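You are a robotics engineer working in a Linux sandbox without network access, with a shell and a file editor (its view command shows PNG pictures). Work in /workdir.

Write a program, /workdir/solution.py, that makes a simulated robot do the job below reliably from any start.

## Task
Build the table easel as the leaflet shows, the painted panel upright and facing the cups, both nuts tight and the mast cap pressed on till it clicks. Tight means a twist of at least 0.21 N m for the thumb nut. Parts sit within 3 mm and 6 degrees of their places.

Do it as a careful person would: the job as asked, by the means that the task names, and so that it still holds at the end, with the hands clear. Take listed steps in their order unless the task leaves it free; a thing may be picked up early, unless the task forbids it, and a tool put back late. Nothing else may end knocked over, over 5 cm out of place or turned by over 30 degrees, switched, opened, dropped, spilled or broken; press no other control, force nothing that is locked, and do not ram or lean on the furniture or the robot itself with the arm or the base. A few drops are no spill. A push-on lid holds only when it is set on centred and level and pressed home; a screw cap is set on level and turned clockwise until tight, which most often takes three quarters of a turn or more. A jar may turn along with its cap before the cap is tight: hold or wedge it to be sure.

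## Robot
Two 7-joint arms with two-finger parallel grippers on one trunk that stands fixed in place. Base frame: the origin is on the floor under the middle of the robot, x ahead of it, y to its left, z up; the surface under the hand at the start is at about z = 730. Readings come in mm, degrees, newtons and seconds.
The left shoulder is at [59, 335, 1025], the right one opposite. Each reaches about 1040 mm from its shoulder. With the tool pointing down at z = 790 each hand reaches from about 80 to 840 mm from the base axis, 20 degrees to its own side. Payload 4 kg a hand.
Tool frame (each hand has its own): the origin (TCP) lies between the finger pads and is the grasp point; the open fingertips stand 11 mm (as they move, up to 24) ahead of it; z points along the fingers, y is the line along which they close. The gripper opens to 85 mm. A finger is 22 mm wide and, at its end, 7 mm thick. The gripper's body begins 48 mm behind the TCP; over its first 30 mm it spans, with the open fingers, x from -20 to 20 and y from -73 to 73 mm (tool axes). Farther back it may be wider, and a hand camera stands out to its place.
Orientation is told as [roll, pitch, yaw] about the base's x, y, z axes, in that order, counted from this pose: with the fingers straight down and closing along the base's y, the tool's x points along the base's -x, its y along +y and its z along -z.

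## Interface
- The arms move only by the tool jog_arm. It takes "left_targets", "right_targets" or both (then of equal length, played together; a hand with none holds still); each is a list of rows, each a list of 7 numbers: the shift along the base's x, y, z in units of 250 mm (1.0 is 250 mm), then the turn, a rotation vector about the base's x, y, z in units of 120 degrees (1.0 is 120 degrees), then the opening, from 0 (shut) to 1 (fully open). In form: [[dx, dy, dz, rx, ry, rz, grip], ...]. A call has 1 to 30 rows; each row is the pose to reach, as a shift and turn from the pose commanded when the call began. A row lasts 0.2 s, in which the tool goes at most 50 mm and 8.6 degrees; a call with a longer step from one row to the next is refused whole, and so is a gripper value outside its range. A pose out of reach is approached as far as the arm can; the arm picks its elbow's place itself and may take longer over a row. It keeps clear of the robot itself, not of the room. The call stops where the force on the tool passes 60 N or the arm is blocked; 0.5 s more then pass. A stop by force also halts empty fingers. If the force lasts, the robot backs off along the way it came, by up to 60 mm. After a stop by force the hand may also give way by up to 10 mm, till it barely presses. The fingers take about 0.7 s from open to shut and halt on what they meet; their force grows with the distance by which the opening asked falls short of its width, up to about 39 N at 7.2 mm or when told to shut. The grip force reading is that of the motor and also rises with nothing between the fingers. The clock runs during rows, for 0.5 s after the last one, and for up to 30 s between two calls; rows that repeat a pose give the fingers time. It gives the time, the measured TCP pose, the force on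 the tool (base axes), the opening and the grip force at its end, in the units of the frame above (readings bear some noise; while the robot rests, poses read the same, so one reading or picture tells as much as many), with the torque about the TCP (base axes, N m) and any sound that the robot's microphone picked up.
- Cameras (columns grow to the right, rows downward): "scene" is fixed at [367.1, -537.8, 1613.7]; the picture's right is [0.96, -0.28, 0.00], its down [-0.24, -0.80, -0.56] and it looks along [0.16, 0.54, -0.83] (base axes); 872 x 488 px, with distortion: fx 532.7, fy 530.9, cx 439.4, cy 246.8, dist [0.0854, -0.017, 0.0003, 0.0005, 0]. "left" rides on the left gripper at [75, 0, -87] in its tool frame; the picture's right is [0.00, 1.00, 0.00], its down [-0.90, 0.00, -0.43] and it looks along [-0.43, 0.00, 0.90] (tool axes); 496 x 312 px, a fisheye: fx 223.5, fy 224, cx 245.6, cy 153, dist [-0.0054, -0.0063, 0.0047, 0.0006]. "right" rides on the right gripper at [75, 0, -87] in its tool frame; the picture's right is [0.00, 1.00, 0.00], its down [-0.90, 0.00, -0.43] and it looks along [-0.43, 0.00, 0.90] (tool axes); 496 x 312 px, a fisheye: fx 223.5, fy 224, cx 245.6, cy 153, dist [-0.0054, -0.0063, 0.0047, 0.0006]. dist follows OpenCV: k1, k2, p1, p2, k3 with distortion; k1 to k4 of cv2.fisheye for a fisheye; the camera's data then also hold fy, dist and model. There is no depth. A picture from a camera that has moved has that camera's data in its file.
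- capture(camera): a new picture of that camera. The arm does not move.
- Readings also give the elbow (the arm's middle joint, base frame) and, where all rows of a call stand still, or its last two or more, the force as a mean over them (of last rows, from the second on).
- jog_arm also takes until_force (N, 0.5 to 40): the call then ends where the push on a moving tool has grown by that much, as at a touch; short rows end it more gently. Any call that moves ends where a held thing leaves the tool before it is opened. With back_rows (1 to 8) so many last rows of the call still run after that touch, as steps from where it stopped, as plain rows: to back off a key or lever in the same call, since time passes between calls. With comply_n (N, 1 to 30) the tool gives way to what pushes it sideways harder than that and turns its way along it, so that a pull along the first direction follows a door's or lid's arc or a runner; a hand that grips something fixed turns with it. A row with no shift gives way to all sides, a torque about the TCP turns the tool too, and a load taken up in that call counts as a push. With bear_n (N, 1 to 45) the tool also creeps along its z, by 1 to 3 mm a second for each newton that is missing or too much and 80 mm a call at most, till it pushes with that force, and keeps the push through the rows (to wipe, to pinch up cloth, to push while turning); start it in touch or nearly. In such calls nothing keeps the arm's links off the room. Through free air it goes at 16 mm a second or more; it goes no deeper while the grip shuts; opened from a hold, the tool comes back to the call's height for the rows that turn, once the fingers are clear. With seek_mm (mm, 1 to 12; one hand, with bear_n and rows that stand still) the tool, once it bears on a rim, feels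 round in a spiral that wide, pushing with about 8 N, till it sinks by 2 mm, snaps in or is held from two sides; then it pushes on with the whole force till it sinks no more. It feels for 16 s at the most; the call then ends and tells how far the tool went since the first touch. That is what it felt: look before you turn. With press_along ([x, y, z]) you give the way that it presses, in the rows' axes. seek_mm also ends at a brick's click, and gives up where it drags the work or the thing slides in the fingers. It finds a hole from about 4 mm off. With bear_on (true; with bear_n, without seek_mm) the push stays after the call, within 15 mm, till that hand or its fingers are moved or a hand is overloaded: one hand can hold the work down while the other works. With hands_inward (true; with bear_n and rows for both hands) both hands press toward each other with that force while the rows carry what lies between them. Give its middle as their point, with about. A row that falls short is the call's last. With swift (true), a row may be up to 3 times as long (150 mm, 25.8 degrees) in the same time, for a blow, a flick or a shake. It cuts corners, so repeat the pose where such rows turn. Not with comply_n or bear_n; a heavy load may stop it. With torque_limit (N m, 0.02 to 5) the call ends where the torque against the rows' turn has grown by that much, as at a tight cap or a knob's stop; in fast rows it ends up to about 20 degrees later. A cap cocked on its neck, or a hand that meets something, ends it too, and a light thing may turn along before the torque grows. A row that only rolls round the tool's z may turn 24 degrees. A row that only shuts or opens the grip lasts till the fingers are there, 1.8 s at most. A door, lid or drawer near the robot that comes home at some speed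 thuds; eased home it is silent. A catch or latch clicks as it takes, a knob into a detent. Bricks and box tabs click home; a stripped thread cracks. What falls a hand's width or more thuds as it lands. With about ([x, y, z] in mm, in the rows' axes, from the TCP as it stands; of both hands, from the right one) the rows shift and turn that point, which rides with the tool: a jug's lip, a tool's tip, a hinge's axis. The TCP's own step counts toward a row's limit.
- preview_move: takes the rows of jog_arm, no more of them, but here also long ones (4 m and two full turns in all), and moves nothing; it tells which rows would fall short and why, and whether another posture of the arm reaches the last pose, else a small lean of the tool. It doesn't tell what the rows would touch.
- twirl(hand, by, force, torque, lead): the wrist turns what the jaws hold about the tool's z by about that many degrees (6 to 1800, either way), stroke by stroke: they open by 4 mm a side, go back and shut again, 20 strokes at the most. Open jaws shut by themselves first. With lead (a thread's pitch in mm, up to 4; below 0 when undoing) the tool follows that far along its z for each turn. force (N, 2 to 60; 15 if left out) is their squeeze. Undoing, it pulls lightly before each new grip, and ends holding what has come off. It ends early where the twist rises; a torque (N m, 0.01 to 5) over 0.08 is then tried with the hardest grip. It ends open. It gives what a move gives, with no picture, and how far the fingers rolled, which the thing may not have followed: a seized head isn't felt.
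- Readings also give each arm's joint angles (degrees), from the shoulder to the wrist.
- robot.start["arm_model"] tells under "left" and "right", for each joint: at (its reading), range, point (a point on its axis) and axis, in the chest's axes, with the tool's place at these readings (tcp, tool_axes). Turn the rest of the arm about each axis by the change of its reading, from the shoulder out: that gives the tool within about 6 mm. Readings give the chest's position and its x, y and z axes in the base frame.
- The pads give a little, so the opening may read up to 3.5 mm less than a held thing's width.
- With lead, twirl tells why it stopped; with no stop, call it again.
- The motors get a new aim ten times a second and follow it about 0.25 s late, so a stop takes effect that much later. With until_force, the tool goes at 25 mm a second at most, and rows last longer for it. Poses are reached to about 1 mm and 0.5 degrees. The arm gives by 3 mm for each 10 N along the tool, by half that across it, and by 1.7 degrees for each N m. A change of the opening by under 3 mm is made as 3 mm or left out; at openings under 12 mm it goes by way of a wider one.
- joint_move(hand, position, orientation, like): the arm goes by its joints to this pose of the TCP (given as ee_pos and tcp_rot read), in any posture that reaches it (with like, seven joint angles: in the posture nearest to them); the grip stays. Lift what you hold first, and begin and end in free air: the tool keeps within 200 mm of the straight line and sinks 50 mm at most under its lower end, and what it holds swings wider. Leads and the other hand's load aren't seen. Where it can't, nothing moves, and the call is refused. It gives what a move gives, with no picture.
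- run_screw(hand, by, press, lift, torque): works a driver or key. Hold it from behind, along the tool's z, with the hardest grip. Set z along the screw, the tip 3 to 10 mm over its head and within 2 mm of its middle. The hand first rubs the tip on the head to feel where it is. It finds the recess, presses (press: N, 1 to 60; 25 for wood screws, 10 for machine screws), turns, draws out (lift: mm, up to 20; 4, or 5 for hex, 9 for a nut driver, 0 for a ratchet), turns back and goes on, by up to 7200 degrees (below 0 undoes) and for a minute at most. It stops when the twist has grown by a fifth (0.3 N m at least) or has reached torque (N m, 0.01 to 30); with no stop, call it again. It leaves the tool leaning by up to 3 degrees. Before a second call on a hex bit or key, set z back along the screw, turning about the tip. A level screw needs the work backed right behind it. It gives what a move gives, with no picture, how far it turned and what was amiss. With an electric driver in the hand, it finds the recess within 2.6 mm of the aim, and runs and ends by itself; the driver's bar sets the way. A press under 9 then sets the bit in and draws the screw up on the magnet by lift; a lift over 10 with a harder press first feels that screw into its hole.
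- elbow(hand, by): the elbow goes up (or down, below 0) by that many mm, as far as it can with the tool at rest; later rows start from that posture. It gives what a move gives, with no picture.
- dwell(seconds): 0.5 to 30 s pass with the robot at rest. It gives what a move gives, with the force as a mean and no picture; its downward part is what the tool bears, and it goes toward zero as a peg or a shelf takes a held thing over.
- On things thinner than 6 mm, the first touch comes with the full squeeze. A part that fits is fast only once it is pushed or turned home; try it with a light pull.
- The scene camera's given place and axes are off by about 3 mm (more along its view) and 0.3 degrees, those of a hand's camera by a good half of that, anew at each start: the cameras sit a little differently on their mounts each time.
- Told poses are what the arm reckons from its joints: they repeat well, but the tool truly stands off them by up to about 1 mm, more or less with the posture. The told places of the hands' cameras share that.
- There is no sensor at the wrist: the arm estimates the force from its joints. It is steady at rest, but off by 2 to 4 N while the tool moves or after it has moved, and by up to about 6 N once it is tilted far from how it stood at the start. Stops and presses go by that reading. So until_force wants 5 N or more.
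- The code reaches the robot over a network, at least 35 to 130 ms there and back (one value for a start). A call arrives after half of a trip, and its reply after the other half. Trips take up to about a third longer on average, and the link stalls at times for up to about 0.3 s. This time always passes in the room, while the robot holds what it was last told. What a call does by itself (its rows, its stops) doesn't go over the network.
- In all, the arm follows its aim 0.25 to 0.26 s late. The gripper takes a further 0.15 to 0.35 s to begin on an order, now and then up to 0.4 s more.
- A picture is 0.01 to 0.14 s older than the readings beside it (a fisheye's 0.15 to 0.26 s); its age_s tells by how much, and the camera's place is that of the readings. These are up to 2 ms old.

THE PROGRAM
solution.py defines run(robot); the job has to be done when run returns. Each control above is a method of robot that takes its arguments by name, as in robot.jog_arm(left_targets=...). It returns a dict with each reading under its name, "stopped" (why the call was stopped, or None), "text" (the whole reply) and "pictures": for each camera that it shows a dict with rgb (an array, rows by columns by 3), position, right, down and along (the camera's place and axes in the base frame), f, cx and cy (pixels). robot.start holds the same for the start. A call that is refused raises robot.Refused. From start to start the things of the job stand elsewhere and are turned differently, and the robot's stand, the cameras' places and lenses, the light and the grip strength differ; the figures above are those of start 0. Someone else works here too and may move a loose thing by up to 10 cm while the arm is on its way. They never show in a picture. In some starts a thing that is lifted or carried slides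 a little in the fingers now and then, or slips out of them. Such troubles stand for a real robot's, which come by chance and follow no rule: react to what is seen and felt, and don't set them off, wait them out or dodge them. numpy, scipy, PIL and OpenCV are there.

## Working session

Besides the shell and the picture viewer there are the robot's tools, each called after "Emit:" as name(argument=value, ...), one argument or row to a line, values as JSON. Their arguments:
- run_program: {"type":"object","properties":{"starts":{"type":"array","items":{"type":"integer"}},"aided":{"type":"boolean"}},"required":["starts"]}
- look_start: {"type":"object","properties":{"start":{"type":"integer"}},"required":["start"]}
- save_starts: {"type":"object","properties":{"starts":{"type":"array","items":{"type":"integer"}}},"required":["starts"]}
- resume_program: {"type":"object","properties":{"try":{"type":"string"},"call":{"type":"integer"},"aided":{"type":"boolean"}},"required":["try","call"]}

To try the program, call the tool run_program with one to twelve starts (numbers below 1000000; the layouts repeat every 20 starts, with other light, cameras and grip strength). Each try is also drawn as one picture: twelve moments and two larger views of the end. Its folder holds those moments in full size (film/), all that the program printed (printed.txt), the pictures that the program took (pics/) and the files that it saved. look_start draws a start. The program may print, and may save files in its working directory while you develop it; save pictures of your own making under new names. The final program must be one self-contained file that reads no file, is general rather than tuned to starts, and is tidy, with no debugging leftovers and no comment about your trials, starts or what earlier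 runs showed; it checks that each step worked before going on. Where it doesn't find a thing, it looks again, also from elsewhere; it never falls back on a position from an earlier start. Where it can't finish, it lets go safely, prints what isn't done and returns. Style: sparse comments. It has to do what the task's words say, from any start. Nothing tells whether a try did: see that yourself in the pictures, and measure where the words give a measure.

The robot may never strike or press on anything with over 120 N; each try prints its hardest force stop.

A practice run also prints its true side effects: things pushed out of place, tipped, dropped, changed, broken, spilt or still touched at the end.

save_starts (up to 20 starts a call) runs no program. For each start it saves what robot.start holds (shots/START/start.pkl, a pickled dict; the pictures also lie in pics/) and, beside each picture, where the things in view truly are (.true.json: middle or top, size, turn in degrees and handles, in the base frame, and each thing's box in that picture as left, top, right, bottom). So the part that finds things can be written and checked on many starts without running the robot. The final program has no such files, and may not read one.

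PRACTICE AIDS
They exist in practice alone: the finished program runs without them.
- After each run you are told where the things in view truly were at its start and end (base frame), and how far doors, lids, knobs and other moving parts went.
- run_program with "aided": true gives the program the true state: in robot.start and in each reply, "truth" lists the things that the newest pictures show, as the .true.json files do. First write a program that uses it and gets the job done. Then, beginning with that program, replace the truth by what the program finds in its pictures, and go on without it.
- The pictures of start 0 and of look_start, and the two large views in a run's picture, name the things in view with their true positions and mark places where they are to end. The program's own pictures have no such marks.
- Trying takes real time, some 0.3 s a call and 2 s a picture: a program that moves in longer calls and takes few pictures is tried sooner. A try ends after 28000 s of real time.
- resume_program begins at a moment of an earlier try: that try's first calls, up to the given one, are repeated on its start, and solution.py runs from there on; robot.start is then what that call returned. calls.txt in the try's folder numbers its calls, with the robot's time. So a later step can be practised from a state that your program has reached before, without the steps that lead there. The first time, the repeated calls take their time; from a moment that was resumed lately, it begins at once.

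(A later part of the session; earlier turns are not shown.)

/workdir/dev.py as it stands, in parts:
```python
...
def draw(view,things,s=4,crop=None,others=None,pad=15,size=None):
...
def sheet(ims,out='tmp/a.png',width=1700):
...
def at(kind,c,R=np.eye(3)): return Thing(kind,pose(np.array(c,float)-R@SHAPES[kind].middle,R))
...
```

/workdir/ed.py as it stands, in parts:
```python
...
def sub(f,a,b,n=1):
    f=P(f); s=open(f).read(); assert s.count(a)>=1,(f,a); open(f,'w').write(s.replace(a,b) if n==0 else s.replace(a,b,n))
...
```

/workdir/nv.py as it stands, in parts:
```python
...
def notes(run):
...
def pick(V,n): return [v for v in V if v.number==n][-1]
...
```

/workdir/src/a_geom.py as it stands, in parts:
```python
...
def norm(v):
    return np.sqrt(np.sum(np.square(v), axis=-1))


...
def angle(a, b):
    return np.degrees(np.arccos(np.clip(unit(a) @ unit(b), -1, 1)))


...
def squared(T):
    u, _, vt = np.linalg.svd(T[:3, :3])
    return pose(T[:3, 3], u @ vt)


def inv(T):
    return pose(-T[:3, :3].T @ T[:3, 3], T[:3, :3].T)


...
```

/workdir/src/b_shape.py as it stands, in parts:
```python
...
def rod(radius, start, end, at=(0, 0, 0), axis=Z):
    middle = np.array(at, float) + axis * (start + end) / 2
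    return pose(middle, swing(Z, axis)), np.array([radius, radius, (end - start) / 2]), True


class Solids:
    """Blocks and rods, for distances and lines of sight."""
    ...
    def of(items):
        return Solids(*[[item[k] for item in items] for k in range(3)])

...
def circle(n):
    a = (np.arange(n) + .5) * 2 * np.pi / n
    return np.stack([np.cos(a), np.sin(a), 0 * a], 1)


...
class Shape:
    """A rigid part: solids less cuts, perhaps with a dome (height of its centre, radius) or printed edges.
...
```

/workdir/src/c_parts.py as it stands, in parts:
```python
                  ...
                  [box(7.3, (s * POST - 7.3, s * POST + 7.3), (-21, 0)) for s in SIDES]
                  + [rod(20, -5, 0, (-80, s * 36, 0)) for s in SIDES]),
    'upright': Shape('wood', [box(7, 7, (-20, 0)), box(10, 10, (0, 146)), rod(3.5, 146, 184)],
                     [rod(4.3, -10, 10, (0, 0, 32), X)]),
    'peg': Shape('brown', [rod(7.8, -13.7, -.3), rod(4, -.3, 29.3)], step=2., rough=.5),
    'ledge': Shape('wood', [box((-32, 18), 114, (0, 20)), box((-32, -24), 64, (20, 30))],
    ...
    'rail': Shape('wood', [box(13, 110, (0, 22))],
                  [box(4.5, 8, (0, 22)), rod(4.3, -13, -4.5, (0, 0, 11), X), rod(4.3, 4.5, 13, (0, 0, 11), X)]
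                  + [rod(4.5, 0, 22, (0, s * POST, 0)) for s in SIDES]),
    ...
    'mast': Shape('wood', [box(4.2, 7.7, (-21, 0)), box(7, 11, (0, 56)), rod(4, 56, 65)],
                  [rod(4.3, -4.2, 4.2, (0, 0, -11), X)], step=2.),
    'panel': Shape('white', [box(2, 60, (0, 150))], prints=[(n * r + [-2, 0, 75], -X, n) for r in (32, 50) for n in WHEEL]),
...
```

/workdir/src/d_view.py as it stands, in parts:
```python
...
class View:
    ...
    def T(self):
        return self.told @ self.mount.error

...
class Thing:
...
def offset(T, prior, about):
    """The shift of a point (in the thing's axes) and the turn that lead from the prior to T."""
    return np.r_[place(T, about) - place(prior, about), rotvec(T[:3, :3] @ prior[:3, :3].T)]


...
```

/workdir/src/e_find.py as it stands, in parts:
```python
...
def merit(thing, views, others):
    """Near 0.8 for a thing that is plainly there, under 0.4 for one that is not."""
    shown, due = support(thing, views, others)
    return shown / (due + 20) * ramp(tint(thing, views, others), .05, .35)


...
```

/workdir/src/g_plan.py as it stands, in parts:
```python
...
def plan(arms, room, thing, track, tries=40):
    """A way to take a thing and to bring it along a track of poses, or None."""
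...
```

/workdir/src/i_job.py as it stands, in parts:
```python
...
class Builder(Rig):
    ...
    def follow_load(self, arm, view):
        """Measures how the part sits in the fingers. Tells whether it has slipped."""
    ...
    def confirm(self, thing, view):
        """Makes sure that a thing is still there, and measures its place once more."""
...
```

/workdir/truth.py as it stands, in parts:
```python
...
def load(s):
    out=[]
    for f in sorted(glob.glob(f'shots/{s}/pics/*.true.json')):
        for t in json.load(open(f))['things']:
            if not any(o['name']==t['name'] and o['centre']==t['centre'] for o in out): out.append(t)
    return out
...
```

View /workdir/tmp/a.png

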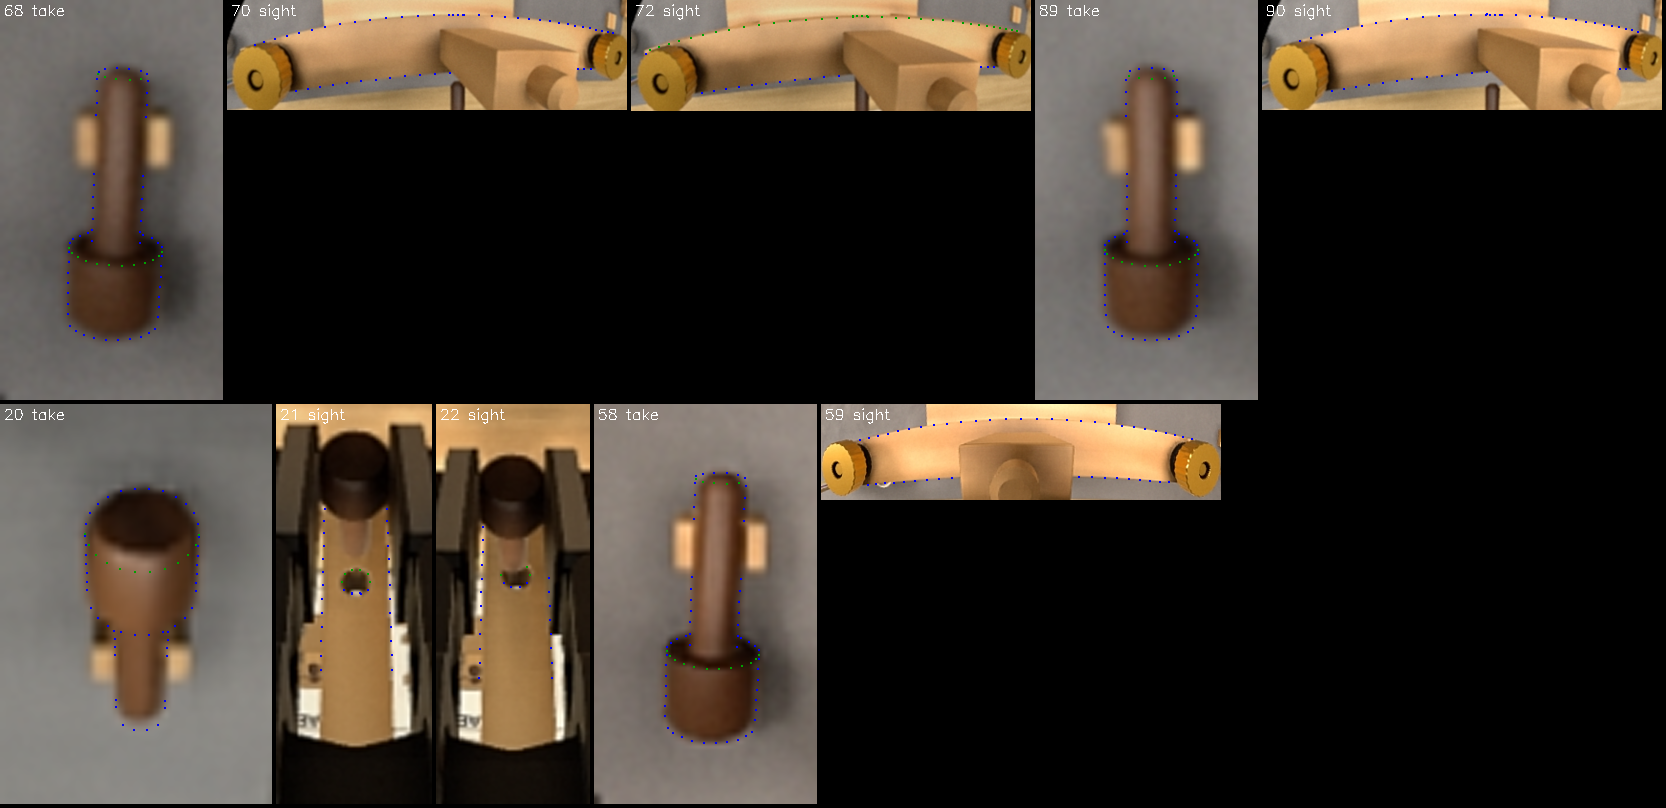

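```bash
cd /workdir; cat > t26.py <<'E'
from nv import *
ims=[]
for run,nums in (('017_start5',(70,72,90)),('017_start7',(64,)),('017_start4',(59,))):
    V=notes(run)
    for n in nums:
        v=pick(V,n); p=[t for t in v.focus if t.kind=='peg']
        im=draw(v,p,others=v.things,pad=8,size=620).copy(); cv2.putText(im,'%d %s'%(n,v.tag),(3,15),0,.5,(255,255,255),1); ims.append(im)
sheet(ims)
E
python t26.py; sed -n 75,188p src/b_shape.py
```

```text
    return ((np.arange(n) + .5) / n * 2 - 1) * half


def circle(n):
    a = (np.arange(n) + .5) * 2 * np.pi / n
    return np.stack([np.cos(a), np.sin(a), 0 * a], 1)


def edges_of(item, step):
    """For each edge: rows of a point and the normals of the two faces that meet there."""
    T, h, is_round = item
    if is_round:
        edges = [[(r * h[0] + Z * side * h[2], r, Z * side) for r in circle(max(10, int(6.3 * h[0] / step)))] for side in (-1, 1)]
    else:
        edges = [[((a * i + b * j) * h + c * t, a * i, b * j) for t in ticks(h @ c, min(step * max(1, h @ c / 50), h @ c * .7))]
                 for (a, b, c), i, j in itertools.product(((X, Y, Z), (Y, Z, X), (Z, X, Y)), (-1, 1), (-1, 1))]
    return [np.array(rows) @ T[:3, :3].T + np.outer(X, T[:3, 3]) for rows in edges]


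def faces_of(item, step):
    """Rows of a point on the surface and its normal."""
    T, h, is_round = item
    rows = []
    if is_round:
        rows += [(r * h[0] + Z * t, r) for r in circle(max(6, int(6.3 * h[0] / step))) for t in ticks(h[2], step)]
        for radius in ticks(h[0] / 2, step * .7) + h[0] / 2:
            rows += [(r * radius + Z * h[2] * s, Z * s) for r in circle(max(3, int(6.3 * radius / step))) for s in (-1, 1)]
    else:
        for (a, b, c), s in itertools.product(((X, Y, Z), (Y, Z, X), (Z, X, Y)), (-1, 1)):
            rows += [(a * u + b * v + c * h * s, c * s) for u in ticks(h @ a, step) for v in ticks(h @ b, step)]
    rows = np.array(rows) @ T[:3, :3].T
    rows[:, 0] += T[:3, 3]
    return rows


class Shape:
    """A rigid part: solids less cuts, perhaps with a dome (height of its centre, radius) or printed edges.

    Its real edges are rounded off or lie off by about `rough` mm.
    """

    def __init__(self, colour, solids, cuts=(), dome=None, prints=(), step=3., rough=.15):
        self.colour, self.dome, self.step, self.rough = colour, dome, step, rough
        self.solids, self.cuts = Solids.of(solids), Solids.of(cuts)
        edges = [edge for item in [*solids, *cuts] for edge in edges_of(item, step)]
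        numbers, edges = np.repeat(np.arange(len(edges)), [len(edge) for edge in edges]), np.concatenate(edges)
        p, a, b = edges.transpose(1, 0, 2)
        signs = np.array([(-1, -1), (-1, 1), (1, -1), (1, 1)])
        filled = np.stack([self.holds(p + .1 * (i * a + j * b)) for i, j in signs], 1)
        corner = signs[filled.argmax(1)]
        edges[:, 1:] *= -corner[..., None]
        keep = filled.sum(1) == 1
        if dome:
            keep &= p[:, 2] < dome[0] / 2
        self.edges, self.numbers, self.prints = edges[keep], numbers[keep], np.reshape(prints, (-1, 3, 3))
        area = np.sum(self.solids.half * np.roll(self.solids.half, 1, 1)) * 8
        faces = np.concatenate([faces_of(item, max(3., np.sqrt(area / 250))) for item in solids])
        self.faces = faces[self.holds(faces[:, 0] - .1 * faces[:, 1]) & ~self.holds(faces[:, 0] + .1 * faces[:, 1])]
        self.hull = np.concatenate([edge[:, 0] for item in solids for edge in edges_of(item, 3.)])
        if dome:
            n = unit(np.vstack([circle(12) + Z * k for k in (0, .6, 2)]))
            self.faces = np.concatenate([self.faces, np.stack([n * dome[1] + Z * dome[0], n], 1)])
            self.hull = np.vstack([self.hull, n * dome[1] + Z * dome[0], Z * sum(dome)])
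        self.bulk = Solids.of([rod(dome[1], 0, sum(dome) - 1)]) if dome else self.solids
        self.middle = (self.hull.min(0) + self.hull.max(0)) / 2
        self.radius = norm(self.hull - self.middle).max()

    def holds(self, points):
        return (self.solids.distance(points) < 0).any(1) & ~(self.cuts.distance(points) < 0).any(1)

    def hides(self, eye, points):
        enter, leave = self.solids.spans(eye, points)
        length = np.maximum(leave - enter, 0)
        if len(self.cuts):
            a, b = self.cuts.spans(eye, points)
            length -= np.maximum(np.minimum(leave[..., None], b[:, None]) - np.maximum(enter[..., None], a[:, None]), 0).sum(2)
        hidden = length.max(1) * norm(points - eye) > .6
        if self.dome:
            to, sight = Z * self.dome[0] - eye, unit(points - eye)
            hidden |= (norm(cross(sight, to)) < self.dome[1] - .5) & (norm(points - eye) > sight @ to)
        return hidden

    def outline(self, eye):
        """Visible edge points, the directions across the edges as the eye sees them, which are rims, and the edges' numbers."""
        p, a, b = self.edges.transpose(1, 0, 2)
        sight = unit(eye - p)
        fa, fb = np.sum(a * sight, 1), np.sum(b * sight, 1)
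        keep = (np.maximum(fa, fb) > .15) & (fa * fa + fb * fb > .1)
        points, across = [p[keep]], [unit(a * fb[:, None] - b * fa[:, None])[keep] * np.sign(fb - fa)[keep, None]]
        rims, numbers = np.minimum(fa, fb)[keep] < 0, self.numbers[keep]
        p, a, b = self.prints.transpose(1, 0, 2)
        sight = unit(eye - p)
        keep = np.sum(a * sight, 1) > .15
        points.append(p[keep])
        across.append(unit(cross(sight, cross(a, b)))[keep])
        rods = self.solids[self.solids.round]
        for T, h in zip(rods.T, rods.half):
            e = place(inv(T), eye)
            if np.hypot(*e[:2]) > max(1.5 * h[0], .3 * abs(e[2])):
                for s in (-1, 1):
                    phi = np.arctan2(e[1], e[0]) + s * np.arccos(h[0] / np.hypot(*e[:2]))
                    n, t = np.array([np.cos(phi), np.sin(phi), 0]), ticks(h[2], self.step)
                    points.append(place(T, n * h[0] + np.outer(t, Z)))
                    across.append(np.tile(T[:3, :3] @ n, (len(t), 1)))
        if self.dome:
            n = circle(24) @ swing(Z, eye - Z * self.dome[0]).T
            n = n[n[:, 2] > -.35]
            points.append(n * self.dome[1] + Z * self.dome[0])
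            across.append(n)
        numbers = np.concatenate([numbers] + [np.full(len(p), self.numbers.max() + k) for k, p in enumerate(points) if k])
        points, across = np.concatenate(points), np.concatenate(across)
        rims = np.r_[rims, np.ones(len(points) - len(rims), bool)]
        seen = ~self.hides(eye, points + across * .3 * rims[:, None])
        return points[seen], across[seen], rims[seen], numbers[seen]
```

View /workdir/tmp/a.png

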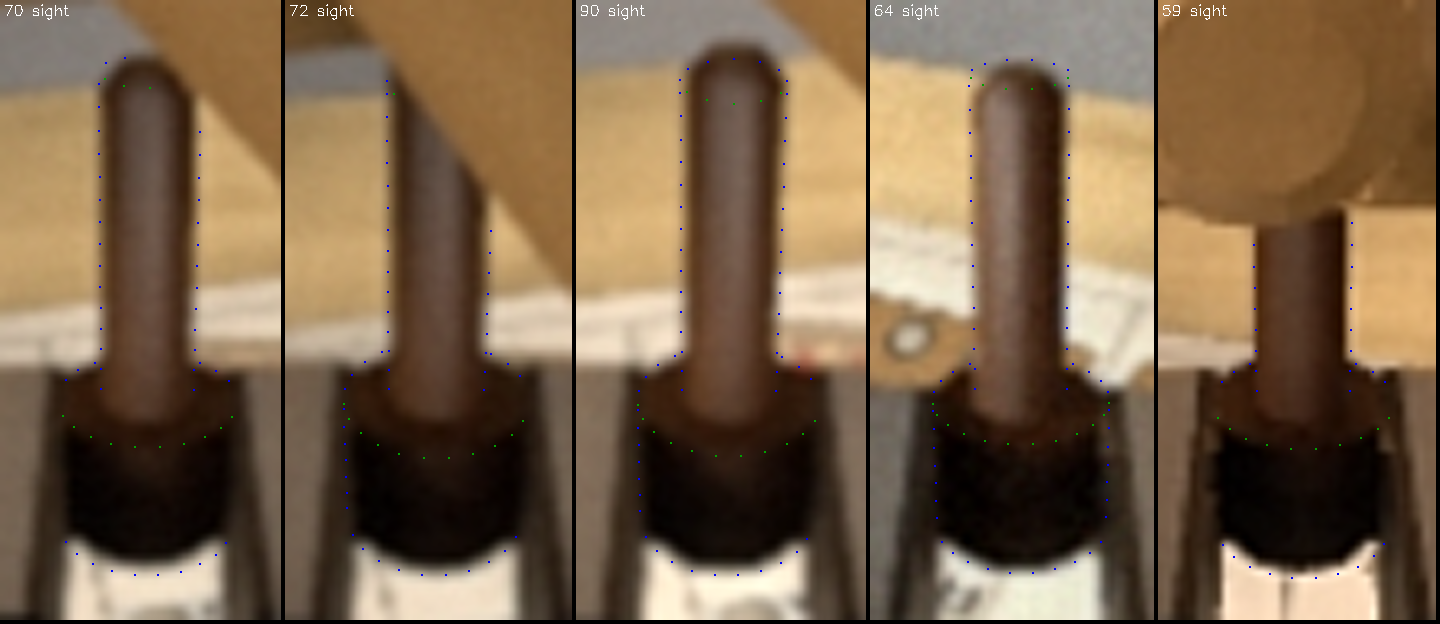

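```bash
cd /workdir; cat exp_nut.py; for r in 017_start7 017_start4; do awk '/^== /{on=index($0,"nut")} on' runs/$r/log.txt | grep -E 'turn|twirl|TW|wrench|yaw|tight' | cut -c1-210 | awk 'NR<=26'; echo; done
```

```text
def _yaw(s,arm,nut):
    r=s.robot.capture(camera=arm.name); q=[q for q in r.get('truth') or [] if 'nut' in q['name'] and norm(nut.middle-q['centre'])<20]
    return [(k['yaw'],k['centre'][2]) for k in q], round(float(np.degrees(np.arctan2(arm.at[1,0],arm.at[0,0]))),1)
_turn0=Builder.turn
def _turn(s,arm,nut,degrees,torque=.25,row=None):
    went,stopped=_turn0(s,arm,nut,degrees,torque,row)
    if stopped or row:
        log('      yaw',_yaw(s,arm,nut),s.reply['stopped'])
        s.last=arm.aim
    return went,stopped
Builder.turn=_turn
_tight0=Builder.tighten
def _tight(s,nut):
    _tight0(s,nut)
    arm=min(s.arms,key=lambda a:norm(a.at[:3,3]-nut.middle))
    if angle(s.last[:3,2],-Z)>1: return
    s.move(arm,s.last)
    for tq in (.15,.3,.5):
        r=s.robot.twirl(hand=arm.name,by=40,force=60,torque=tq); s.read(r); arm.aim=arm.at
        log('      twirl',tq,r['t'],_yaw(s,arm,nut),r['stopped'],[l for l in r['text'].split('\n') if not l.startswith(('left','right','chest','t:'))])
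    s.jaws(arm,38)
    s.jog({arm: between(arm.aim, withdrawn(arm, arm.aim))})
Builder.tighten=_tight
   turn 75 of 75 False [-0.41 -0.13 -0.05] [-0.42 -0.19  0.  ] [-2.8  1.8 -0.2] [655.3  22.8 975. ] 28.2
   wrench left 0 200 120
   turn 200 of 200 False [ 0.03 -0.04  0.12] [-0.15 -0.03  0.03] [-0.7  1.5  1.3] [659.9  14.8 975. ] 27.5
   turn 200 of 200 False [-0.06 -0.18 -0.12] [ 0.12 -0.08  0.09] [0.1 1.4 1.7] [660.3  14.1 973.7] 27.5
   turn 200 of 200 False [ 0.12  0.15 -0.06] [-0.03  0.1  -0.02] [1.  2.2 1.7] [659.8  14.3 973.5] 28.2
   turn 200 of 200 False [ 0.03  0.21 -0.02] [ 0.04  0.08 -0.08] [0.6 0.4 1.4] [659.6  14.7 972.3] 27.2
   turn 200 of 200 False [-0.12 -0.12 -0.05] [ 0.08 -0.01 -0.05] [-0.1  0.6  0.8] [660.3  14.4 971.5] 27.5
   turn 200 of 200 False [ 0.11  0.   -0.04] [-0.05  0.02  0.  ] [0.1 1.9 1.2] [659.6  14.1 971.4] 28.2
   turn 200 of 200 False [-0.01 -0.1  -0.03] [-0.02 -0.01 -0.02] [0.  1.  0.9] [659.8  14.5 970.3] 27.2
   turn 200 of 200 False [-0.04  0.21 -0.03] [ 0.1   0.04 -0.09] [1.2 2.2 1.8] [659.7  14.4 970. ] 27.5
   turn 200 of 200 False [0.09 0.09 0.01] [ 0.06 -0.2  -0.04] [-0.9  0.7  1.2] [660.1  14.3 968.9] 28.2
   turn 200 of 200 False [-0.06  0.14 -0.08] [ 0.07 -0.07 -0.04] [-0.5  1.8  1.4] [659.4  14.3 968.3] 27.2
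   turn 178 of 200 True [-0.06 -0.06  0.01] [-0.03 -0.02 -0.01] [0.5 0.8 0. ] [659.6  14.1 967.9] 27.5
      yaw ([(47.0, 947.0)], -157.0) stopped in row 9 (left hand): the torque grew by the amount asked; the commanded pose is now the measured one
   turn 18 of 50 True [0.19 0.04 0.02] [-0.17 -0.15  0.17] [-0.9  1.9  1.2] [659.7  14.7 968.4] 27.5
      yaw ([(43.0, 947.0)], -6.2) stopped in row 9 (left hand): the torque grew by the amount asked; the commanded pose is now the measured one
   turn 50 of 50 False [-0.1  -0.13  0.06] [ 0.08 -0.16  0.11] [-0.7  0.9  2.2] [659.5  14.5 968.2] 27.5
      yaw ([(43.0, 947.0)], -56.3) None
   turn 27 of 50 True [-0.22 -0.01  0.03] [-0.23  0.07  0.13] [0.6 3.  1.9] [659.4  14.6 967.4] 27.2
      yaw ([(34.0, 947.0)], -14.6) stopped in row 12 (left hand): the torque grew by the amount asked; the commanded pose is now the measured one
422 tight #[42] nut m0.36 e[-0.2 -0.8 -0.6] t0/0 2272.7777777777656
      twirl 0.15 436.0 ([(36.0, 947.0)], -16.7) the twist at the wrist rose to the torque asked for ['fingers rolled: 2.0', 'strokes: 2', 'stopped: the twist at the wrist rose to the torque asked for']
      twirl 0.3 451.2 ([(34.0, 947.0)], -31.0) None ['fingers rolled: 40.0', 'strokes: 2']
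      twirl 0.5 458.1 ([(33.0, 947.0)], -71.2) None ['fingers rolled: 40.0', 'strokes: 1']
   turn 15 of 45 True [-0.52  0.09 -0.25] [-0.32 -0.14 -0.17] [-2.   1.   1.8] [651.3 190.9 973.4] 27.2
      yaw ([(12.0, 954.0)], -150.1) stopped in row 3 (right hand): the torque grew by the amount asked; the commanded pose is now the measured one

   turn 90 of 90 False [-0.12  0.15  0.24] [ 0.09 -0.09  0.12] [-1.6 -0.7  3.5] [ 510.1 -131.9  973.1] 27.7
   wrench right 0 300 160
   turn 300 of 300 False [-0.06  0.16  0.33] [-0.07 -0.15 -0.05] [-0.3  1.  -0.2] [ 510.5 -135.4  973.9] 28.1
   turn 279 of 279 False [-0.23 -0.04  0.16] [-0.15 -0.16  0.12] [-0.8  0.4  0. ] [ 510.  -135.4  973.4] 27.7
   turn 279 of 279 False [-0.14  0.03  0.03] [0.01 0.03 0.13] [ 0.5  0.2 -1. ] [ 510.1 -135.7  972.2] 28.1
   turn 279 of 279 False [ 0.18 -0.08  0.  ] [-0.19  0.13  0.09] [ 0.4  0.9 -0.9] [ 510.1 -134.9  971.5] 27.3
   turn 279 of 279 False [-0.19 -0.4   0.13] [ 0.25  0.02 -0.08] [ 0.2 -0.7 -0.4] [ 510.  -135.4  970.5] 27.3
   turn 279 of 279 False [ 0.15 -0.07  0.22] [ 0.09 -0.1   0.02] [-0.1  0.7  0.4] [ 510.3 -135.2  969.7] 27.3
   turn 64 of 279 True [-0.13 -0.31  0.  ] [-0.36  0.01  0.09] [-0.6  1.7  0.3] [ 510.  -136.1  969.2] 27.7
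      yaw ([(90.0, 948.0)], 82.4) stopped in row 4 (right hand): the torque grew by the amount asked; the commanded pose is now the measured one
   turn 50 of 50 False [-0.07 -0.1  -0.04] [-0.03  0.12  0.09] [0.3 0.8 0.2] [ 509.5 -135.2  969.5] 28.1
      yaw ([(40.0, 948.0)], 104.2) None
   turn 50 of 50 False [-0.05 -0.26  0.15] [-0.05 -0.11  0.01] [-0.6  0.5 -0.1] [ 510.  -134.8  969. ] 27.7
      yaw ([(-10.0, 948.0)], 104.0) None
   turn 50 of 50 False [-0.02  0.    0.08] [-0.01 -0.15  0.08] [-0.1  1.3  0.9] [ 509.5 -135.5  969.2] 27.3
      yaw ([(-59.0, 948.0)], 104.0) None
   turn 50 of 50 False [-0.03  0.05 -0.01] [-0.29 -0.17  0.12] [-0.9  2.3 -0.4] [ 509.3 -135.2  969.2] 28.1
      yaw ([(-109.0, 947.0)], 104.0) None
   turn 50 of 50 False [-0.19  0.2   0.07] [-0.15 -0.04  0.11] [-0.6  1.1 -0.1] [ 509.5 -135.1  968.5] 27.7
      yaw ([(-159.0, 947.0)], 103.7) None
   turn 50 of 50 False [ 0.12 -0.14 -0.04] [-0.19 -0.11 -0.01] [-1.2  0.7  0.5] [ 509.9 -134.6  968.7] 27.3
      yaw ([(151.0, 947.0)], 104.2) None
   turn 47 of 50 True [-0.14 -0.11 -0.06] [-0.11 -0.06  0.15] [0.3 0.8 0.7] [ 509.6 -134.8  968.3] 27.3
      yaw ([(124.0, 947.0)], 107.3) stopped in row 20 (right hand): the torque grew by the amount asked; the commanded pose is now the measured one
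   turn 50 of 50 False [-0.06 -0.18  0.09] [-0.25 -0.38  0.14] [-1.4  0.2  1.3] [ 509.4 -135.   968. ] 27.3
      yaw ([(121.0, 947.0)], 105.2) None
```

```bash
cd /workdir; grep -h 'twirl\|wrench' runs/017_start{4,5,7,15}/log.txt | cut -c1-150; for r in 4 5 7; do awk '/^== /{on=index($0,"nut")} on' runs/017_start$r/log.txt | grep -E 'of 50' | sed 's/.*\] \[\(.*\)\] \[.*\] \[.*/\1/' | awk '{printf "%s ",$3}'; echo; done; grep -h -o "grip [0-9.]* [0-9.]*" runs/017_start4/log.txt | head -2; grep -h wrench tmp/*.log tmp/t13* 2>/dev/null | head -50 | cut -c1-80 | sort | uniq -c
```

```text
   wrench right 0 300 160
      twirl 0.15 465.3 ([(120.0, 947.0)], 127.3) the twist at the wrist rose to the torque asked for ['fingers rolled: 2.0', 'strokes: 2', 'stopped: t
      twirl 0.3 472.5 ([(119.0, 947.0)], 87.3) None ['fingers rolled: 40.0', 'strokes: 1']
      twirl 0.5 479.1 ([(111.0, 947.0)], 47.7) None ['fingers rolled: 40.0', 'strokes: 1']
   wrench left 0 300 140
      twirl 0.15 764.7 ([(32.0, 947.0)], 74.2) the twist at the wrist rose to the torque asked for ['fingers rolled: 0.0', 'strokes: 2', 'stopped: the
      twirl 0.3 771.6 ([(32.0, 947.0)], 34.4) None ['fingers rolled: 40.0', 'strokes: 1']
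      twirl 0.5 778.5 ([(32.0, 947.0)], -5.5) None ['fingers rolled: 40.0', 'strokes: 1']
   wrench right 7 120 180
   wrench left 0 300 140
      twirl 0.15 1057.3 ([(156.0, 947.0)], 51.1) the twist at the wrist rose to the torque asked for ['fingers rolled: 0.0', 'strokes: 2', 'stopped: t
      twirl 0.3 1071.0 ([(154.0, 947.0)], 48.4) the twist at the wrist rose to the torque asked for ['fingers rolled: 1.0', 'strokes: 2', 'stopped: th
      twirl 0.5 1084.4 ([(154.0, 947.0)], 44.2) the twist at the wrist rose to the torque asked for ['fingers rolled: 1.0', 'strokes: 2', 'stopped: th
   wrench left 0 200 120
      twirl 0.15 436.0 ([(36.0, 947.0)], -16.7) the twist at the wrist rose to the torque asked for ['fingers rolled: 2.0', 'strokes: 2', 'stopped: th
      twirl 0.3 451.2 ([(34.0, 947.0)], -31.0) None ['fingers rolled: 40.0', 'strokes: 2']
      twirl 0.5 458.1 ([(33.0, 947.0)], -71.2) None ['fingers rolled: 40.0', 'strokes: 1']
   wrench left 0 300 160
      twirl 0.15 654.2 ([(11.0, 947.0)], 83.5) the twist at the wrist rose to the torque asked for ['fingers rolled: 0.0', 'strokes: 2', 'stopped: the
      twirl 0.3 667.3 ([(11.0, 947.0)], 81.1) the twist at the wrist rose to the torque asked for ['fingers rolled: 1.0', 'strokes: 2', 'stopped: the 
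      twirl 0.5 673.8 ([(10.0, 947.0)], 41.0) None ['fingers rolled: 40.0', 'strokes: 1']
0.09 0.01 0.08 0.12 0.11 -0.01 0.15 0.14 0.14 0.14 0.19 0.22 0.29 0.09 0.3 0.11 0.18 0.01 0.08 0.25 0.24 0.09 0.11 
-0.01 -0.04 -0.22 -0.15 -0.11 -0.13 0.04 -0.16 -0.16 -0.04 0.02 -0.14 0.11 -0.1 0.01 -0.09 0.02 -0.17 -0.22 -0.07 -0.05 0.04 0.06 0.06 -0.06 -0.16 -0.03 -0.2 -0.1 0.04 0. -0.12 -0.09 0.03 -0.04 -0.07 -0.19 0.1 0.1 -0.07 0.04 0.05 0.04 0.13 -0.05 -0.1 0.13 -0.04 0.15 -0.18 -0.07 -0.02 -0.04 0.08 -0.07 0.07 -0.04 0.06 -0.02 -0.12 0.04 0.1 -0.05 0.06 -0.18 
0.17 0.11 0.13 0.04 0.06 
grip 19.9 20
grip 19.9 20
```

```bash
cd /workdir; cat t13.py | head -70; cat all13.sh; cat src/g_plan.py
```

```text
# offline test of the whole motion logic with perfect knowledge: t13.py layouts (one = verbose)
import dev
from dev import *
VERB=len(sys.argv)<3
out=[]
def say(*a):
    s=' '.join(map(str,a))
    if VERB:
        if not s.startswith(('   try','   grip','   turn','   landed','   swept','   back','   p')): print(s)
    elif s.startswith('restage'): out.append('R:'+s.split()[1])
    elif s.startswith('   wrench') and ' 0 300' not in s: out.append('w%s/%s'%tuple(s.split()[2:4]))
dev.log=say
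class Robot:
    def preview_move(s,**k): return {'text':''}
    def joint_move(s,hand,position,orientation,like):
        a=[a for a in s.b.arms if a.name==hand][0]; s.b.reply['t']+=np.degrees(np.abs(a.q-a.home).max())/20+1; a.q=a.home; a.at=a.rest; s.b.resets+=1
class Sim(Builder):
    resets=0; spun=0
    def read(s,r): pass
    def jog(s,paths,touching=False,**o):
        for a,p in paths.items():
            Q=a.follow(a.q,p); s.reply['t']+=.2*len(p)+.8
            if 'torque_limit' in o:
                s.spun+=len(p)*gap(a.aim,p[0])[1]
            if len(Q)<len(p): say('SHORT',len(Q),len(p),np.degrees(a.q).round(),p[-1][:3,3],a.stretch(p[-1])); out.append('SHORT'); return 'out of reach'
            if a.thing or not touching:
                room=Room([t for t in s.things if t is not a.thing and t is not s.target])
                if not room.admits(hand_balls(round(a.opening if a.thing else a.grip)),p,-1): say('HIT',p[-1][:3,3]); out.append('HIT:%s'%s.target.kind)
            a.q,a.aim,a.at=Q[-1],p[-1],p[-1]
            if a.thing: a.thing.T=a.at@a.hold
            if 'torque_limit' in o and s.spun>2100: return 'torque'
        return ''
    def jaws(s,a,w): a.grip=w; a.opening=max(w,s.width); s.reply['t']+=1.3
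    def look(s,a): s.pics+=1
    def note(s,*a): pass
    def follow_load(s,*a): pass
    def follow_easel(s,*a): pass
    def inspect(s,t,n):
        for _ in range(n): s.vantage(t.middle,130+t.shape.radius)
    def confirm(s,thing,view): pass
    def take(s,thing,way): s.width=way.grip.width; s.target=thing; s.spun=0; Builder.take(s,thing,way)
    def probe(s,arm,step,tool): s.feel(arm,tool); return True
    def recover(s,t): raise Failed('astray')
    def shown(s,*a): return True
    def present(s,*a): return True
    def press(s,*a): pass
for n in map(int,sys.argv[1:]):
    V,T,O=world(n); r=Robot(); r.start=pickle.load(open('shots/%d/start.pkl'%n,'rb')); b=r.b=Sim(r); b.things=T; b.mat=T[0]; b.base=T[1]; b.pics=0; b.target=T[0]; out.clear(); t0=time.time()
    for t in truths(V,'cup'):
        if sum(q.kind=='cup' for q in T)<2 and all(norm(q.middle-t['centre'])>15 for q in T): T.append(at('cup',t['centre']))
    for t in list(T): T+=fixtures(t,b.mat)
    if hasattr(b,'prepare'): b.prepare()
    for step in STEPS:
        try: b.fit(step)
        except Failed as e:
            say('FAIL',step,e); out.append('FAIL:%s%d(%s)'%(*step,str(e)[:24]))
            th=next((a.thing for a in b.arms if a.thing),None) or b.fitted.get(step) or b.loose(step[0])[0]; th.T=b.site(*step).final; b.fitted[step]=th
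            for a in b.arms: a.thing=None; a.q,a.aim,a.at=a.home,a.rest,a.rest
    print(n,O[:2],'t%d p%d u%d cpu%d'%(b.reply['t'],b.pics,b.resets,time.time()-t0),*out,flush=True)
#!/bin/bash
python t13.py 0 2 4 6 8 10 12 14 16 18 > tmp/p0.txt 2>&1 &
python t13.py 1 3 5 7 9 11 13 15 17 19 > tmp/p1.txt 2>&1; wait; sort -n tmp/p0.txt tmp/p1.txt


# ---------------------------------------------------------------- grips and plans

# For each kind: the closing axes with the widths across them, the spots to grip, and how far the tips go past a spot.
HOLDS = {
    'upright': ([(Y, 20), (X, 20)], [(0, 0, 80), (0, 0, 105), (0, 0, 128)], (0, 4, 8)),
    'mast': ([(Y, 22), (X, 14)], [(0, 0, 32), (0, 0, 42)], (-3, -1, 2, 5)),
    'peg': ([(X, 15.6)], [(0, 0, -9), (0, 0, -12)], (2.5, 4, 6)),
    'ledge': ([(X, 50)], [(-7, y, 10) for y in (0, -11, 11, -23, 23)], (-2, 1, 7)),
    'rail': ([(X, 26), (Z, 22)], [(0, y, 11) for y in (0, -25, 25, -45, 45)], (2, 8)),
    'washer': ([(X, 22)], [(0, 0, 2)], (1.5, 3.5, 5)),
    'nut': ([(X, 27.2)], [(0, 0, 8.5), (0, 0, 11)], (1, 3, 6)),
    'cap': ([(X, 21)], [(0, 0, 7), (0, 0, 10)], (1, 3, 5)),
    'cup': ([(X, 38)], [(0, 0, 18), (0, 0, 25)], (4, 8)),
    'panel': ([(X, 4)], [(0, y, z) for y in (-46, -36, 36, 46) for z in (138, 120)], (8,)),
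    'clamp': ([(Y, 40), (X, 52)], [(-12, 0, 6), (-18, 0, 6)], (-1, 2, 5)),
}
PAD = grid((-9.5, 10), (-36, -1), 1.5, 0.).reshape(-1, 3)[:, [0, 2, 1]]


class Grip:
    def __init__(self, kind, axis, width, spot, depth, R):
        shape = SHAPES[kind]
        self.width, self.spot = width, np.array(spot, float)
        self.T = pose(self.spot + R[:, 2] * (depth - tip(width)), R)
        pads = [place(self.T, PAD + Z * tip(width) + Y * s * (width / 2 - .15)) for s in SIDES]
        touch = shape.holds(pads[0]) & shape.holds(pads[1])
        self.cost = np.inf
        if touch.sum() >= 5:
            contact = pads[0][touch]
            firm = norm(contact - contact.mean(0)).mean()
            self.cost = 40 / firm + norm(cross(contact.mean(0) - shape.middle, axis)) / 8


@functools.lru_cache(None)
def grips(kind):
    axes, spots, depths = HOLDS[kind]
    found = []
    for (axis, width), spot, depth, flip in itertools.product(axes, spots, depths, SIDES[kind in ROUND:]):
        for a in np.arange(0, 360, {'rail': 15, 'clamp': 15, 'panel': 15, 'ledge': 3.75}.get(kind, 7.5)):
            grip = Grip(kind, axis, width, spot, depth, rot(axis * a) @ swing(Y, axis) @ rot(Z * (90 - 90 * flip)))
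            balls = hand_balls(width + 3)
            if grip.cost < 40 and (SHAPES[kind].bulk.distance(place(grip.T, balls[:, :3])) > balls[:, 3:]).all():
                found.append(grip)
    return found


def twins(kind):
    """The turns that leave a part as it was."""
    if kind in ROUND:
        turns = [rot(Z * a) for a in range(0, 360, 15)]
    else:
        turns = [rot(Z * a) for a in ((0, 180) if kind in ('upright', 'mast', 'rail') else (0,))]
    flips = [np.eye(4)] + [pose(Z * 22, rot(Y * 180))] * (kind == 'rail')
    return np.array([pose(R=R) @ flip for R in turns for flip in flips])


def strain(arm, tools):
    """How ill the tool poses suit the arm."""
    lean = np.degrees(np.arccos(np.clip(-tools[..., 2, 2], -1, 1)))
    stretch, outward = arm.stretch(tools), unit((tools[..., :3, 3] - arm.shoulder) * [1, 1, 0])
    cost = (lean / 22) ** 2 + 14 * ramp(stretch, 650, REACH) ** 3 + 1.5 * np.sum(tools[..., :3, 0] * outward, -1)
    cost += 8 * ramp(-np.sum(tools[..., :3, 2] * outward, -1), .4, .9) + 3 * ramp(-tools[..., 1, 3] * arm.side, -100, 250)
    return np.where((stretch < REACH) & (stretch > 270) & (lean < 100) & (tools[..., 1, 3] * arm.side > -260), cost, np.inf)


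def gape(room, grip, tool):
    """An opening with which the empty hand can come to this pose or leave it, or None."""
    if room.admits(hand_balls(grip.width), [tool], .6):
        for extra in (14, 9):
            width = min(85, max(grip.width + extra, 12))
            if room.admits(hand_balls(width), [backed(tool, d) for d in (0, 7, 15, 25, 40, STANDOFF)], [.6, 1, 1.5, 2, 3, 4]):
                return width


class Plan:
    """Which hand takes a thing how, and how it turns it on the way. Poses are the part's unless they are named tool."""

    def __init__(self, arm, grip, taken, given, gapes):
        self.arm, self.grip, self.taken, self.given, self.gapes = arm, grip, taken, given, gapes


def lifted(arm, thing, tool):
    return arm.within_reach(shifted(tool, Z * (45 if thing.kind == 'panel' else 30)), REACH)


def withdrawn(arm, tool):
    return arm.within_reach(backed(tool), REACH, 262)


def plan(arms, room, thing, track, tries=40):
    """A way to take a thing and to bring it along a track of poses, or None."""
    options, same = grips(thing.kind), twins(thing.kind)
    tools = same[None] @ np.array([g.T for g in options])[:, None]
    takes, gives, track = thing.T @ tools, track[-1] @ tools, np.array(track)
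    start = track[0] @ tools
    ranked = []
    for n, arm in enumerate(arms):
        take = strain(arm, takes) + np.array([g.cost for g in options])[:, None]
        give = np.mean([strain(arm, T @ tools) for T in track], 0) + taste(thing.kind, gives, tools)
        for k in np.flatnonzero(np.isfinite(take.min(1) + give.min(1))):
            cost = take[k][:, None] + give[k] - 1.2 * np.einsum('ia,ja->ij', takes[k, :, :3, 0], gives[k, :, :3, 0])
            i, j = np.nonzero(np.isfinite(cost))
            ranked.append(np.column_stack([cost[i, j], np.full((len(i), 2), (n, k)), i, j]))
    ranked = np.vstack([np.zeros((0, 5))] + ranked)
    whole = Room([thing], room.groups)
    own = Room([thing])

    @functools.lru_cache(None)
    def can_take(k, i):
        width = gape(room, options[k], takes[k, i])
        if width and own.admits(hand_balls(width), [backed(takes[k, i], d) for d in (10, 25, STANDOFF)]):
            if room.admits(hand_balls(options[k].width), [shifted(takes[k, i], Z * d) for d in (8, 18, 30)], 1):
                return width

    @functools.lru_cache(None)
    def can_give(k, j):
        width = gape(room, options[k], gives[k, j])
        way = chain(track, 12)
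        if width and room.admits(hand_balls(options[k].width), np.array([track[0]] + way) @ tools[k, j], 1):
            return width

    @functools.lru_cache(None)
    def reached(n, k, i):
        arm, tool = arms[n], takes[k, i]
        return arm.route(arm.q, arm.aim, backed(tool), hand_balls(can_take(k, i)), whole, [tool, lifted(arm, thing, tool)])[1]

    failures = {}
    for n, k, i, j in ranked[np.argsort(ranked[:, 0]), 1:].astype(int).tolist():
        if not (can_take(k, i) and can_give(k, j)):
            continue
        ends = [(n, end, *np.round(T[:3, [0, 2]] * 2).ravel()) for end, T in enumerate((takes[k, i], gives[k, j]))]
        if max(failures.get(end, 0) for end in ends) > 2:
            continue
        arm, grip, q = arms[n], options[k], reached(n, k, i)
        if q is not None:
            balls = np.vstack([hand_balls(grip.width), load_balls(thing, inv(tools[k, i]))])
            then = [*track[1:] @ tools[k, j], withdrawn(arm, gives[k, j])]
            if arm.route(q, lifted(arm, thing, takes[k, i]), start[k, j], balls, room, then)[0]:
                return Plan(arm, grip, tools[k, i], tools[k, j], (can_take(k, i), can_give(k, j)))
        end = ends[reached(n, k, i) is not None]
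        failures[end] = failures.get(end, 0) + 1
        tries -= 1
        if not tries:
            break


def taste(kind, gives, tools):
    """What speaks against a way of holding a part while it goes in, apart from the arm's strain."""
    cost = np.zeros(tools.shape[:2])
    if kind in ('upright', 'mast'):
        cost += 10 * ramp(tools[..., 2, 0], -.2, .2)
    if kind in ('nut', 'cap'):
        cost += 25 * (1 + tools[..., 2, 2])
    return cost
```

```bash
cd /workdir
cat ed.py; python - <<'E'
from ed import *
sub('b',"""        self.bulk = Solids.of([rod(dome[1], 0, sum(dome) - 1)]) if dome else self.solids""","""        self.bulk = Solids.of([*solids, rod(dome[1], dome[0], sum(dome) - 1)]) if dome else self.solids""")
sub('b',"n = circle(24) @ swing","n = circle(max(14, int(2.3 * self.dome[1]))) @ swing")
sub('c',"""'peg': Shape('brown', [rod(7.8, -13.7, -.3), rod(4, -.3, 29.3)], step=2., rough=.5),""","""'peg': Shape('brown', [rod(7.6, -13.4, -.5), rod(3.8, -.5, 26.2)], dome=(26.2, 3.8), step=2., rough=.5),""")
sub('c',"rod(4.3, -13, -4.5, (0, 0, 11), X), rod(4.3, 4.5, 13, (0, 0, 11), X)","rod(4.1, -13, -4.5, (0, 0, 13), X), rod(4.1, 4.5, 13, (0, 0, 13), X)")
sub('c',"[rod(4.3, -4.2, 4.2, (0, 0, -11), X)]","[rod(4.1, -4.2, 4.2, (0, 0, -9), X)]")
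sub('c',"[rod(4.3, -10, 10, (0, 0, 32), X)]","[rod(4.1, -10, 10, (0, 0, 32), X)]")
sub('c',"rod(20, -5, 0, (-80, s * 36, 0))","rod(20, -8, 0, (-80, s * 36, 0))")
E
sed -n 60,80p dev.py; cat t24.py
```

```text
def P(f): return '/workdir/src/'+[n for n in __import__('os').listdir('/workdir/src') if n.startswith(f)][0]
def sub(f,a,b,n=1):
    f=P(f); s=open(f).read(); assert s.count(a)>=1,(f,a); open(f,'w').write(s.replace(a,b) if n==0 else s.replace(a,b,n))
def cut(f,a,b,new):
    f=P(f); s=open(f).read(); i=s.index(a); j=s.index(b,i+1); open(f,'w').write(s[:i]+new+s[j:])
            else: key='round %s'%np.round(q@np.abs(e[2]),1)+('o' if not thing.shape.cuts.__len__() or np.abs(thing.shape.cuts.distance(q[None])).min()>.01 else 'i'); acc.setdefault(key,[]).append(ff/kk/(m@n))
    print(thing.kind,'  '.join('%s:%+.2f/%d'%(k,np.median(x),len(x)) for k,x in sorted(acc.items()) if len(x)>=least))
def world(n):
    V=survey(n); T,M=pickle.load(open('/workdir/tmp/things%d.pkl'%n,'rb'))
    V[0].mount.error,V[1].mount.error=M
    return V,[Thing(*t) for t in T],origin(V[0])
def truths(V,name):
    return list({tuple(t['centre']):t for v in V for t in v.truth if name in t['name']}.values())
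# replays the tracker on the noted 'sight' views
import dev
from nv import *
dev.log=lambda *a: print('      ',*a)
class R: pass
for run in sys.argv[1:]:
    V=notes(run); st=pickle.load(open('shots/0/start.pkl','rb')); r=R(); r.start=st; print(run)
    for v in V:
        b=v.before
        if v.tag not in('sight','stage','angled') or not b: continue
        B=Builder(r); B.things=[Thing(k,squared(T)) for k,T in b['things']]; B.fitted={k:B.things[i] for k,i in b['fitted'].items()}; B.mat,B.base=B.things[:2]
        if max(np.abs(T[:3,:3].T@T[:3,:3]-np.eye(3)).max() for k,T in b['things'])>1e-3: continue
        a=B.arms[0]; a.at=v.tool; a.thing=t=B.things[b['held']]; a.seat=b['seat']; a.plan=R(); a.plan.grip=R(); a.plan.grip.width=b['width']
        old=v.focus[0].middle; t.T=a.at@a.seat; pr=t.middle
        B.follow_load(a,v)
        tr=min([q for q in v.truth if t.kind in q['name']],key=lambda q:norm(t.middle-q['centre']))['centre']
        print(v.number,v.tag,t.kind,'prior',(pr-tr).round(1),'old',(old-tr).round(1),'new',(t.middle-tr).round(1),'pivot %.1f'%offset(inv(a.at)@t.T,a.seat,np.zeros(3))[4])
```

```bash
cd /workdir; cat > t27.py <<'E'
# pegs: take fit, then held fits with the new model, starting from the take's estimate
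import dev
from nv import *
dev.log=lambda *a: print('      ',*a) if 'moved' in a[0] else None
class R: pass
for run in sys.argv[1:]:
    V=notes(run); st=pickle.load(open('shots/0/start.pkl','rb')); r=R(); r.start=st; print(run); seat=None; c=0
    for v in V:
        b=v.before
        if not b or not any(t.kind=='peg' for t in v.focus[:9]) or v.tag not in('take','sight','probe'): continue
        B=Builder(r); B.note=lambda *a:None; B.things=[Thing(k,squared(T)) for k,T in b['things']]; B.fitted={k:B.things[i] for k,i in b['fitted'].items()}; B.mat,B.base=B.things[:2]
        f=[t for t in v.focus if t.kind=='peg'][0]
        tr=min([q for q in v.truth if 'peg' in q['name']],key=lambda q:norm(f.middle-q['centre']))
        if v.tag=='take':
            t=min([t for t in B.things if t.kind=='peg'],key=lambda t:norm(t.middle-f.middle)); B.confirm(t,v); seat=None; c=0
            print(v.number,'take',(t.middle-tr['centre']).round(1),'m%.2f'%merit(t,[v],B.things)); continue
        c+=1
        if c>4: continue
        a=B.arms[0]; a.at=v.tool; a.thing=t=B.things[b['held']]; seat=b['seat'] if seat is None else seat; a.seat=seat; a.plan=R(); a.plan.grip=R(); a.plan.grip.width=b['width']
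        t.T=a.at@a.seat; pr=t.middle
        B.follow_load(a,v)
        print(v.number,v.tag,'prior',(pr-tr['centre']).round(1),'new',(t.middle-tr['centre']).round(1),'pivot %.1f'%offset(inv(a.at)@t.T,seat,np.zeros(3))[4],'tilt %.0f/%d'%(angle(t.T[:3,2],-Z),tr['tilt']),'m%.2f'%merit(t,[v],B.things))
E
python t27.py 017_start5 017_start7 017_start4 017_start15 | cut -c1-120
```

```text
017_start5
68 take [ 0.1  0.8 -0.4] m0.77
69 sight prior [ 0.   1.5 -0.5] new [-0.1  1.4 -0.5] pivot 0.2 tilt 90/90 m0.68
70 sight prior [ 0.1  1.  -0.4] new [-0.   0.8 -0.5] pivot 0.2 tilt 90/90 m0.66
71 probe prior [-0.   0.5  0.4] new [-0.   0.4  0.5] pivot 0.2 tilt 90/90 m0.53
          moved peg 35 79 192 0 [ 0.1  0.2  0.5 -0.1  3.3  0.6]
72 sight prior [-0.4  0.3  0.1] new [-0.3  0.4  0.6] pivot 3.3 tilt 93/90 m0.64
89 take [ 0.2  0.9 -0.4] m0.76
90 sight prior [0.9 0.3 0.1] new [ 0.2  0.6 -0.1] pivot 0.1 tilt 90/90 m0.68
91 sight prior [0.6 0.6 0.3] new [0.1 0.7 0.1] pivot 0.1 tilt 85/85 m0.53
          moved peg 13 28 98 1 [-0.3  0.1 -0.4 -0.1  2.5  0.7]
92 probe prior [ 0.2  0.9 -0.3] new [-0.1  1.  -0.7] pivot 2.6 tilt 87/85 m0.47
          moved peg 44 64 159 0 [-0.3  0.   0.1 -0.1  3.1  0.8]
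93 sight prior [ 0.5  0.4 -0.5] new [ 0.3  0.4 -0.4] pivot 3.2 tilt 87/85 m0.60
017_start7
63 take [-1.  -0.3  0.3] m0.75
64 sight prior [-1.5 -0.3 -0. ] new [-1.  -0.4  0.4] pivot 0.3 tilt 90/89 m0.78
65 sight prior [-1.2  0.2  0.1] new [-1.   0.3  0.3] pivot 0.4 tilt 90/89 m0.78
66 probe prior [-0.6 -0.1  0. ] new [-0.3 -0.1  0.4] pivot 0.2 tilt 89/88 m0.67
67 sight prior [-0.7 -0.2 -0.3] new [-0.4  0.  -0.1] pivot 0.3 tilt 89/88 m0.76
017_start4
58 take [ 0.5  0.5 -0.1] m0.80
59 sight prior [0.2 0.3 0. ] new [-0.1  0.4 -0.1] pivot 0.1 tilt 90/90 m0.57
60 sight prior [ 0.7 -0.4  0.1] new [ 0.4 -0.2 -0.1] pivot 0.1 tilt 90/90 m0.49
61 probe prior [0.5 0.  0.4] new [0.5 0.  0.4] pivot 0.0 tilt 90/90 m0.00
69 take [-0.9 -0.1  1.1] m0.57
70 sight prior [-0.9  0.1  2.5] new [-1.2  0.1  2.7] pivot -0.1 tilt 90/80 m0.64
71 sight prior [-0.9 -0.4  2.1] new [-1.2 -0.4  2.4] pivot -0.1 tilt 90/80 m0.64
72 probe prior [-1.3  0.5  1.7] new [-1.7  0.4  2.1] pivot -0.1 tilt 89/80 m0.59
73 sight prior [-1.6 -0.1  1.1] new [-2.1 -0.1  1.4] pivot 0.1 tilt 90/80 m0.56
116 take [-1.1 -0.4  1.1] m0.67
117 sight prior [0.1 0.1 1.6] new [0.1 0.2 1.5] pivot -0.1 tilt 90/88 m0.65
118 sight prior [-0.3  0.1  2.3] new [-0.4 -0.1  2.3] pivot 0.1 tilt 90/88 m0.65
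119 probe prior [-0.6 -0.5  1.2] new [-0.8 -0.5  1.3] pivot 0.1 tilt 89/88 m0.60
120 sight prior [0.  0.2 1.7] new [-0.1  0.1  1.7] pivot -0.0 tilt 90/89 m0.61
160 take [-0.8  0.2  0.6] m0.76
161 sight prior [-0.7 -0.8  0.8] new [-0.9 -0.7  0.7] pivot -0.3 tilt 90/83 m0.74
162 sight prior [-0.5  0.2  0.9] new [-0.7  0.1  0.7] pivot -0.4 tilt 90/83 m0.73
163 probe prior [-0.4 -0.2  0.9] new [-0.5 -0.   0.7] pivot -0.3 tilt 90/83 m0.67
017_start15
23 take [2.  0.3 0. ] m0.55
24 sight prior [0.9 0.2 0.1] new [1.2 0.4 0.6] pivot -0.1 tilt 90/90 m0.57
25 sight prior [ 0.9 -0.   0.5] new [1.2 0.2 0.9] pivot 0.0 tilt 90/90 m0.55
26 probe prior [ 0.6  0.4 -0.4] new [0.9 0.4 0.1] pivot -0.0 tilt 90/91 m0.50
27 sight prior [ 0.8  0.6 -0.2] new [0.9 0.6 0. ] pivot 0.1 tilt 90/91 m0.56
38 take [0.6 0.3 0.7] m0.76
```

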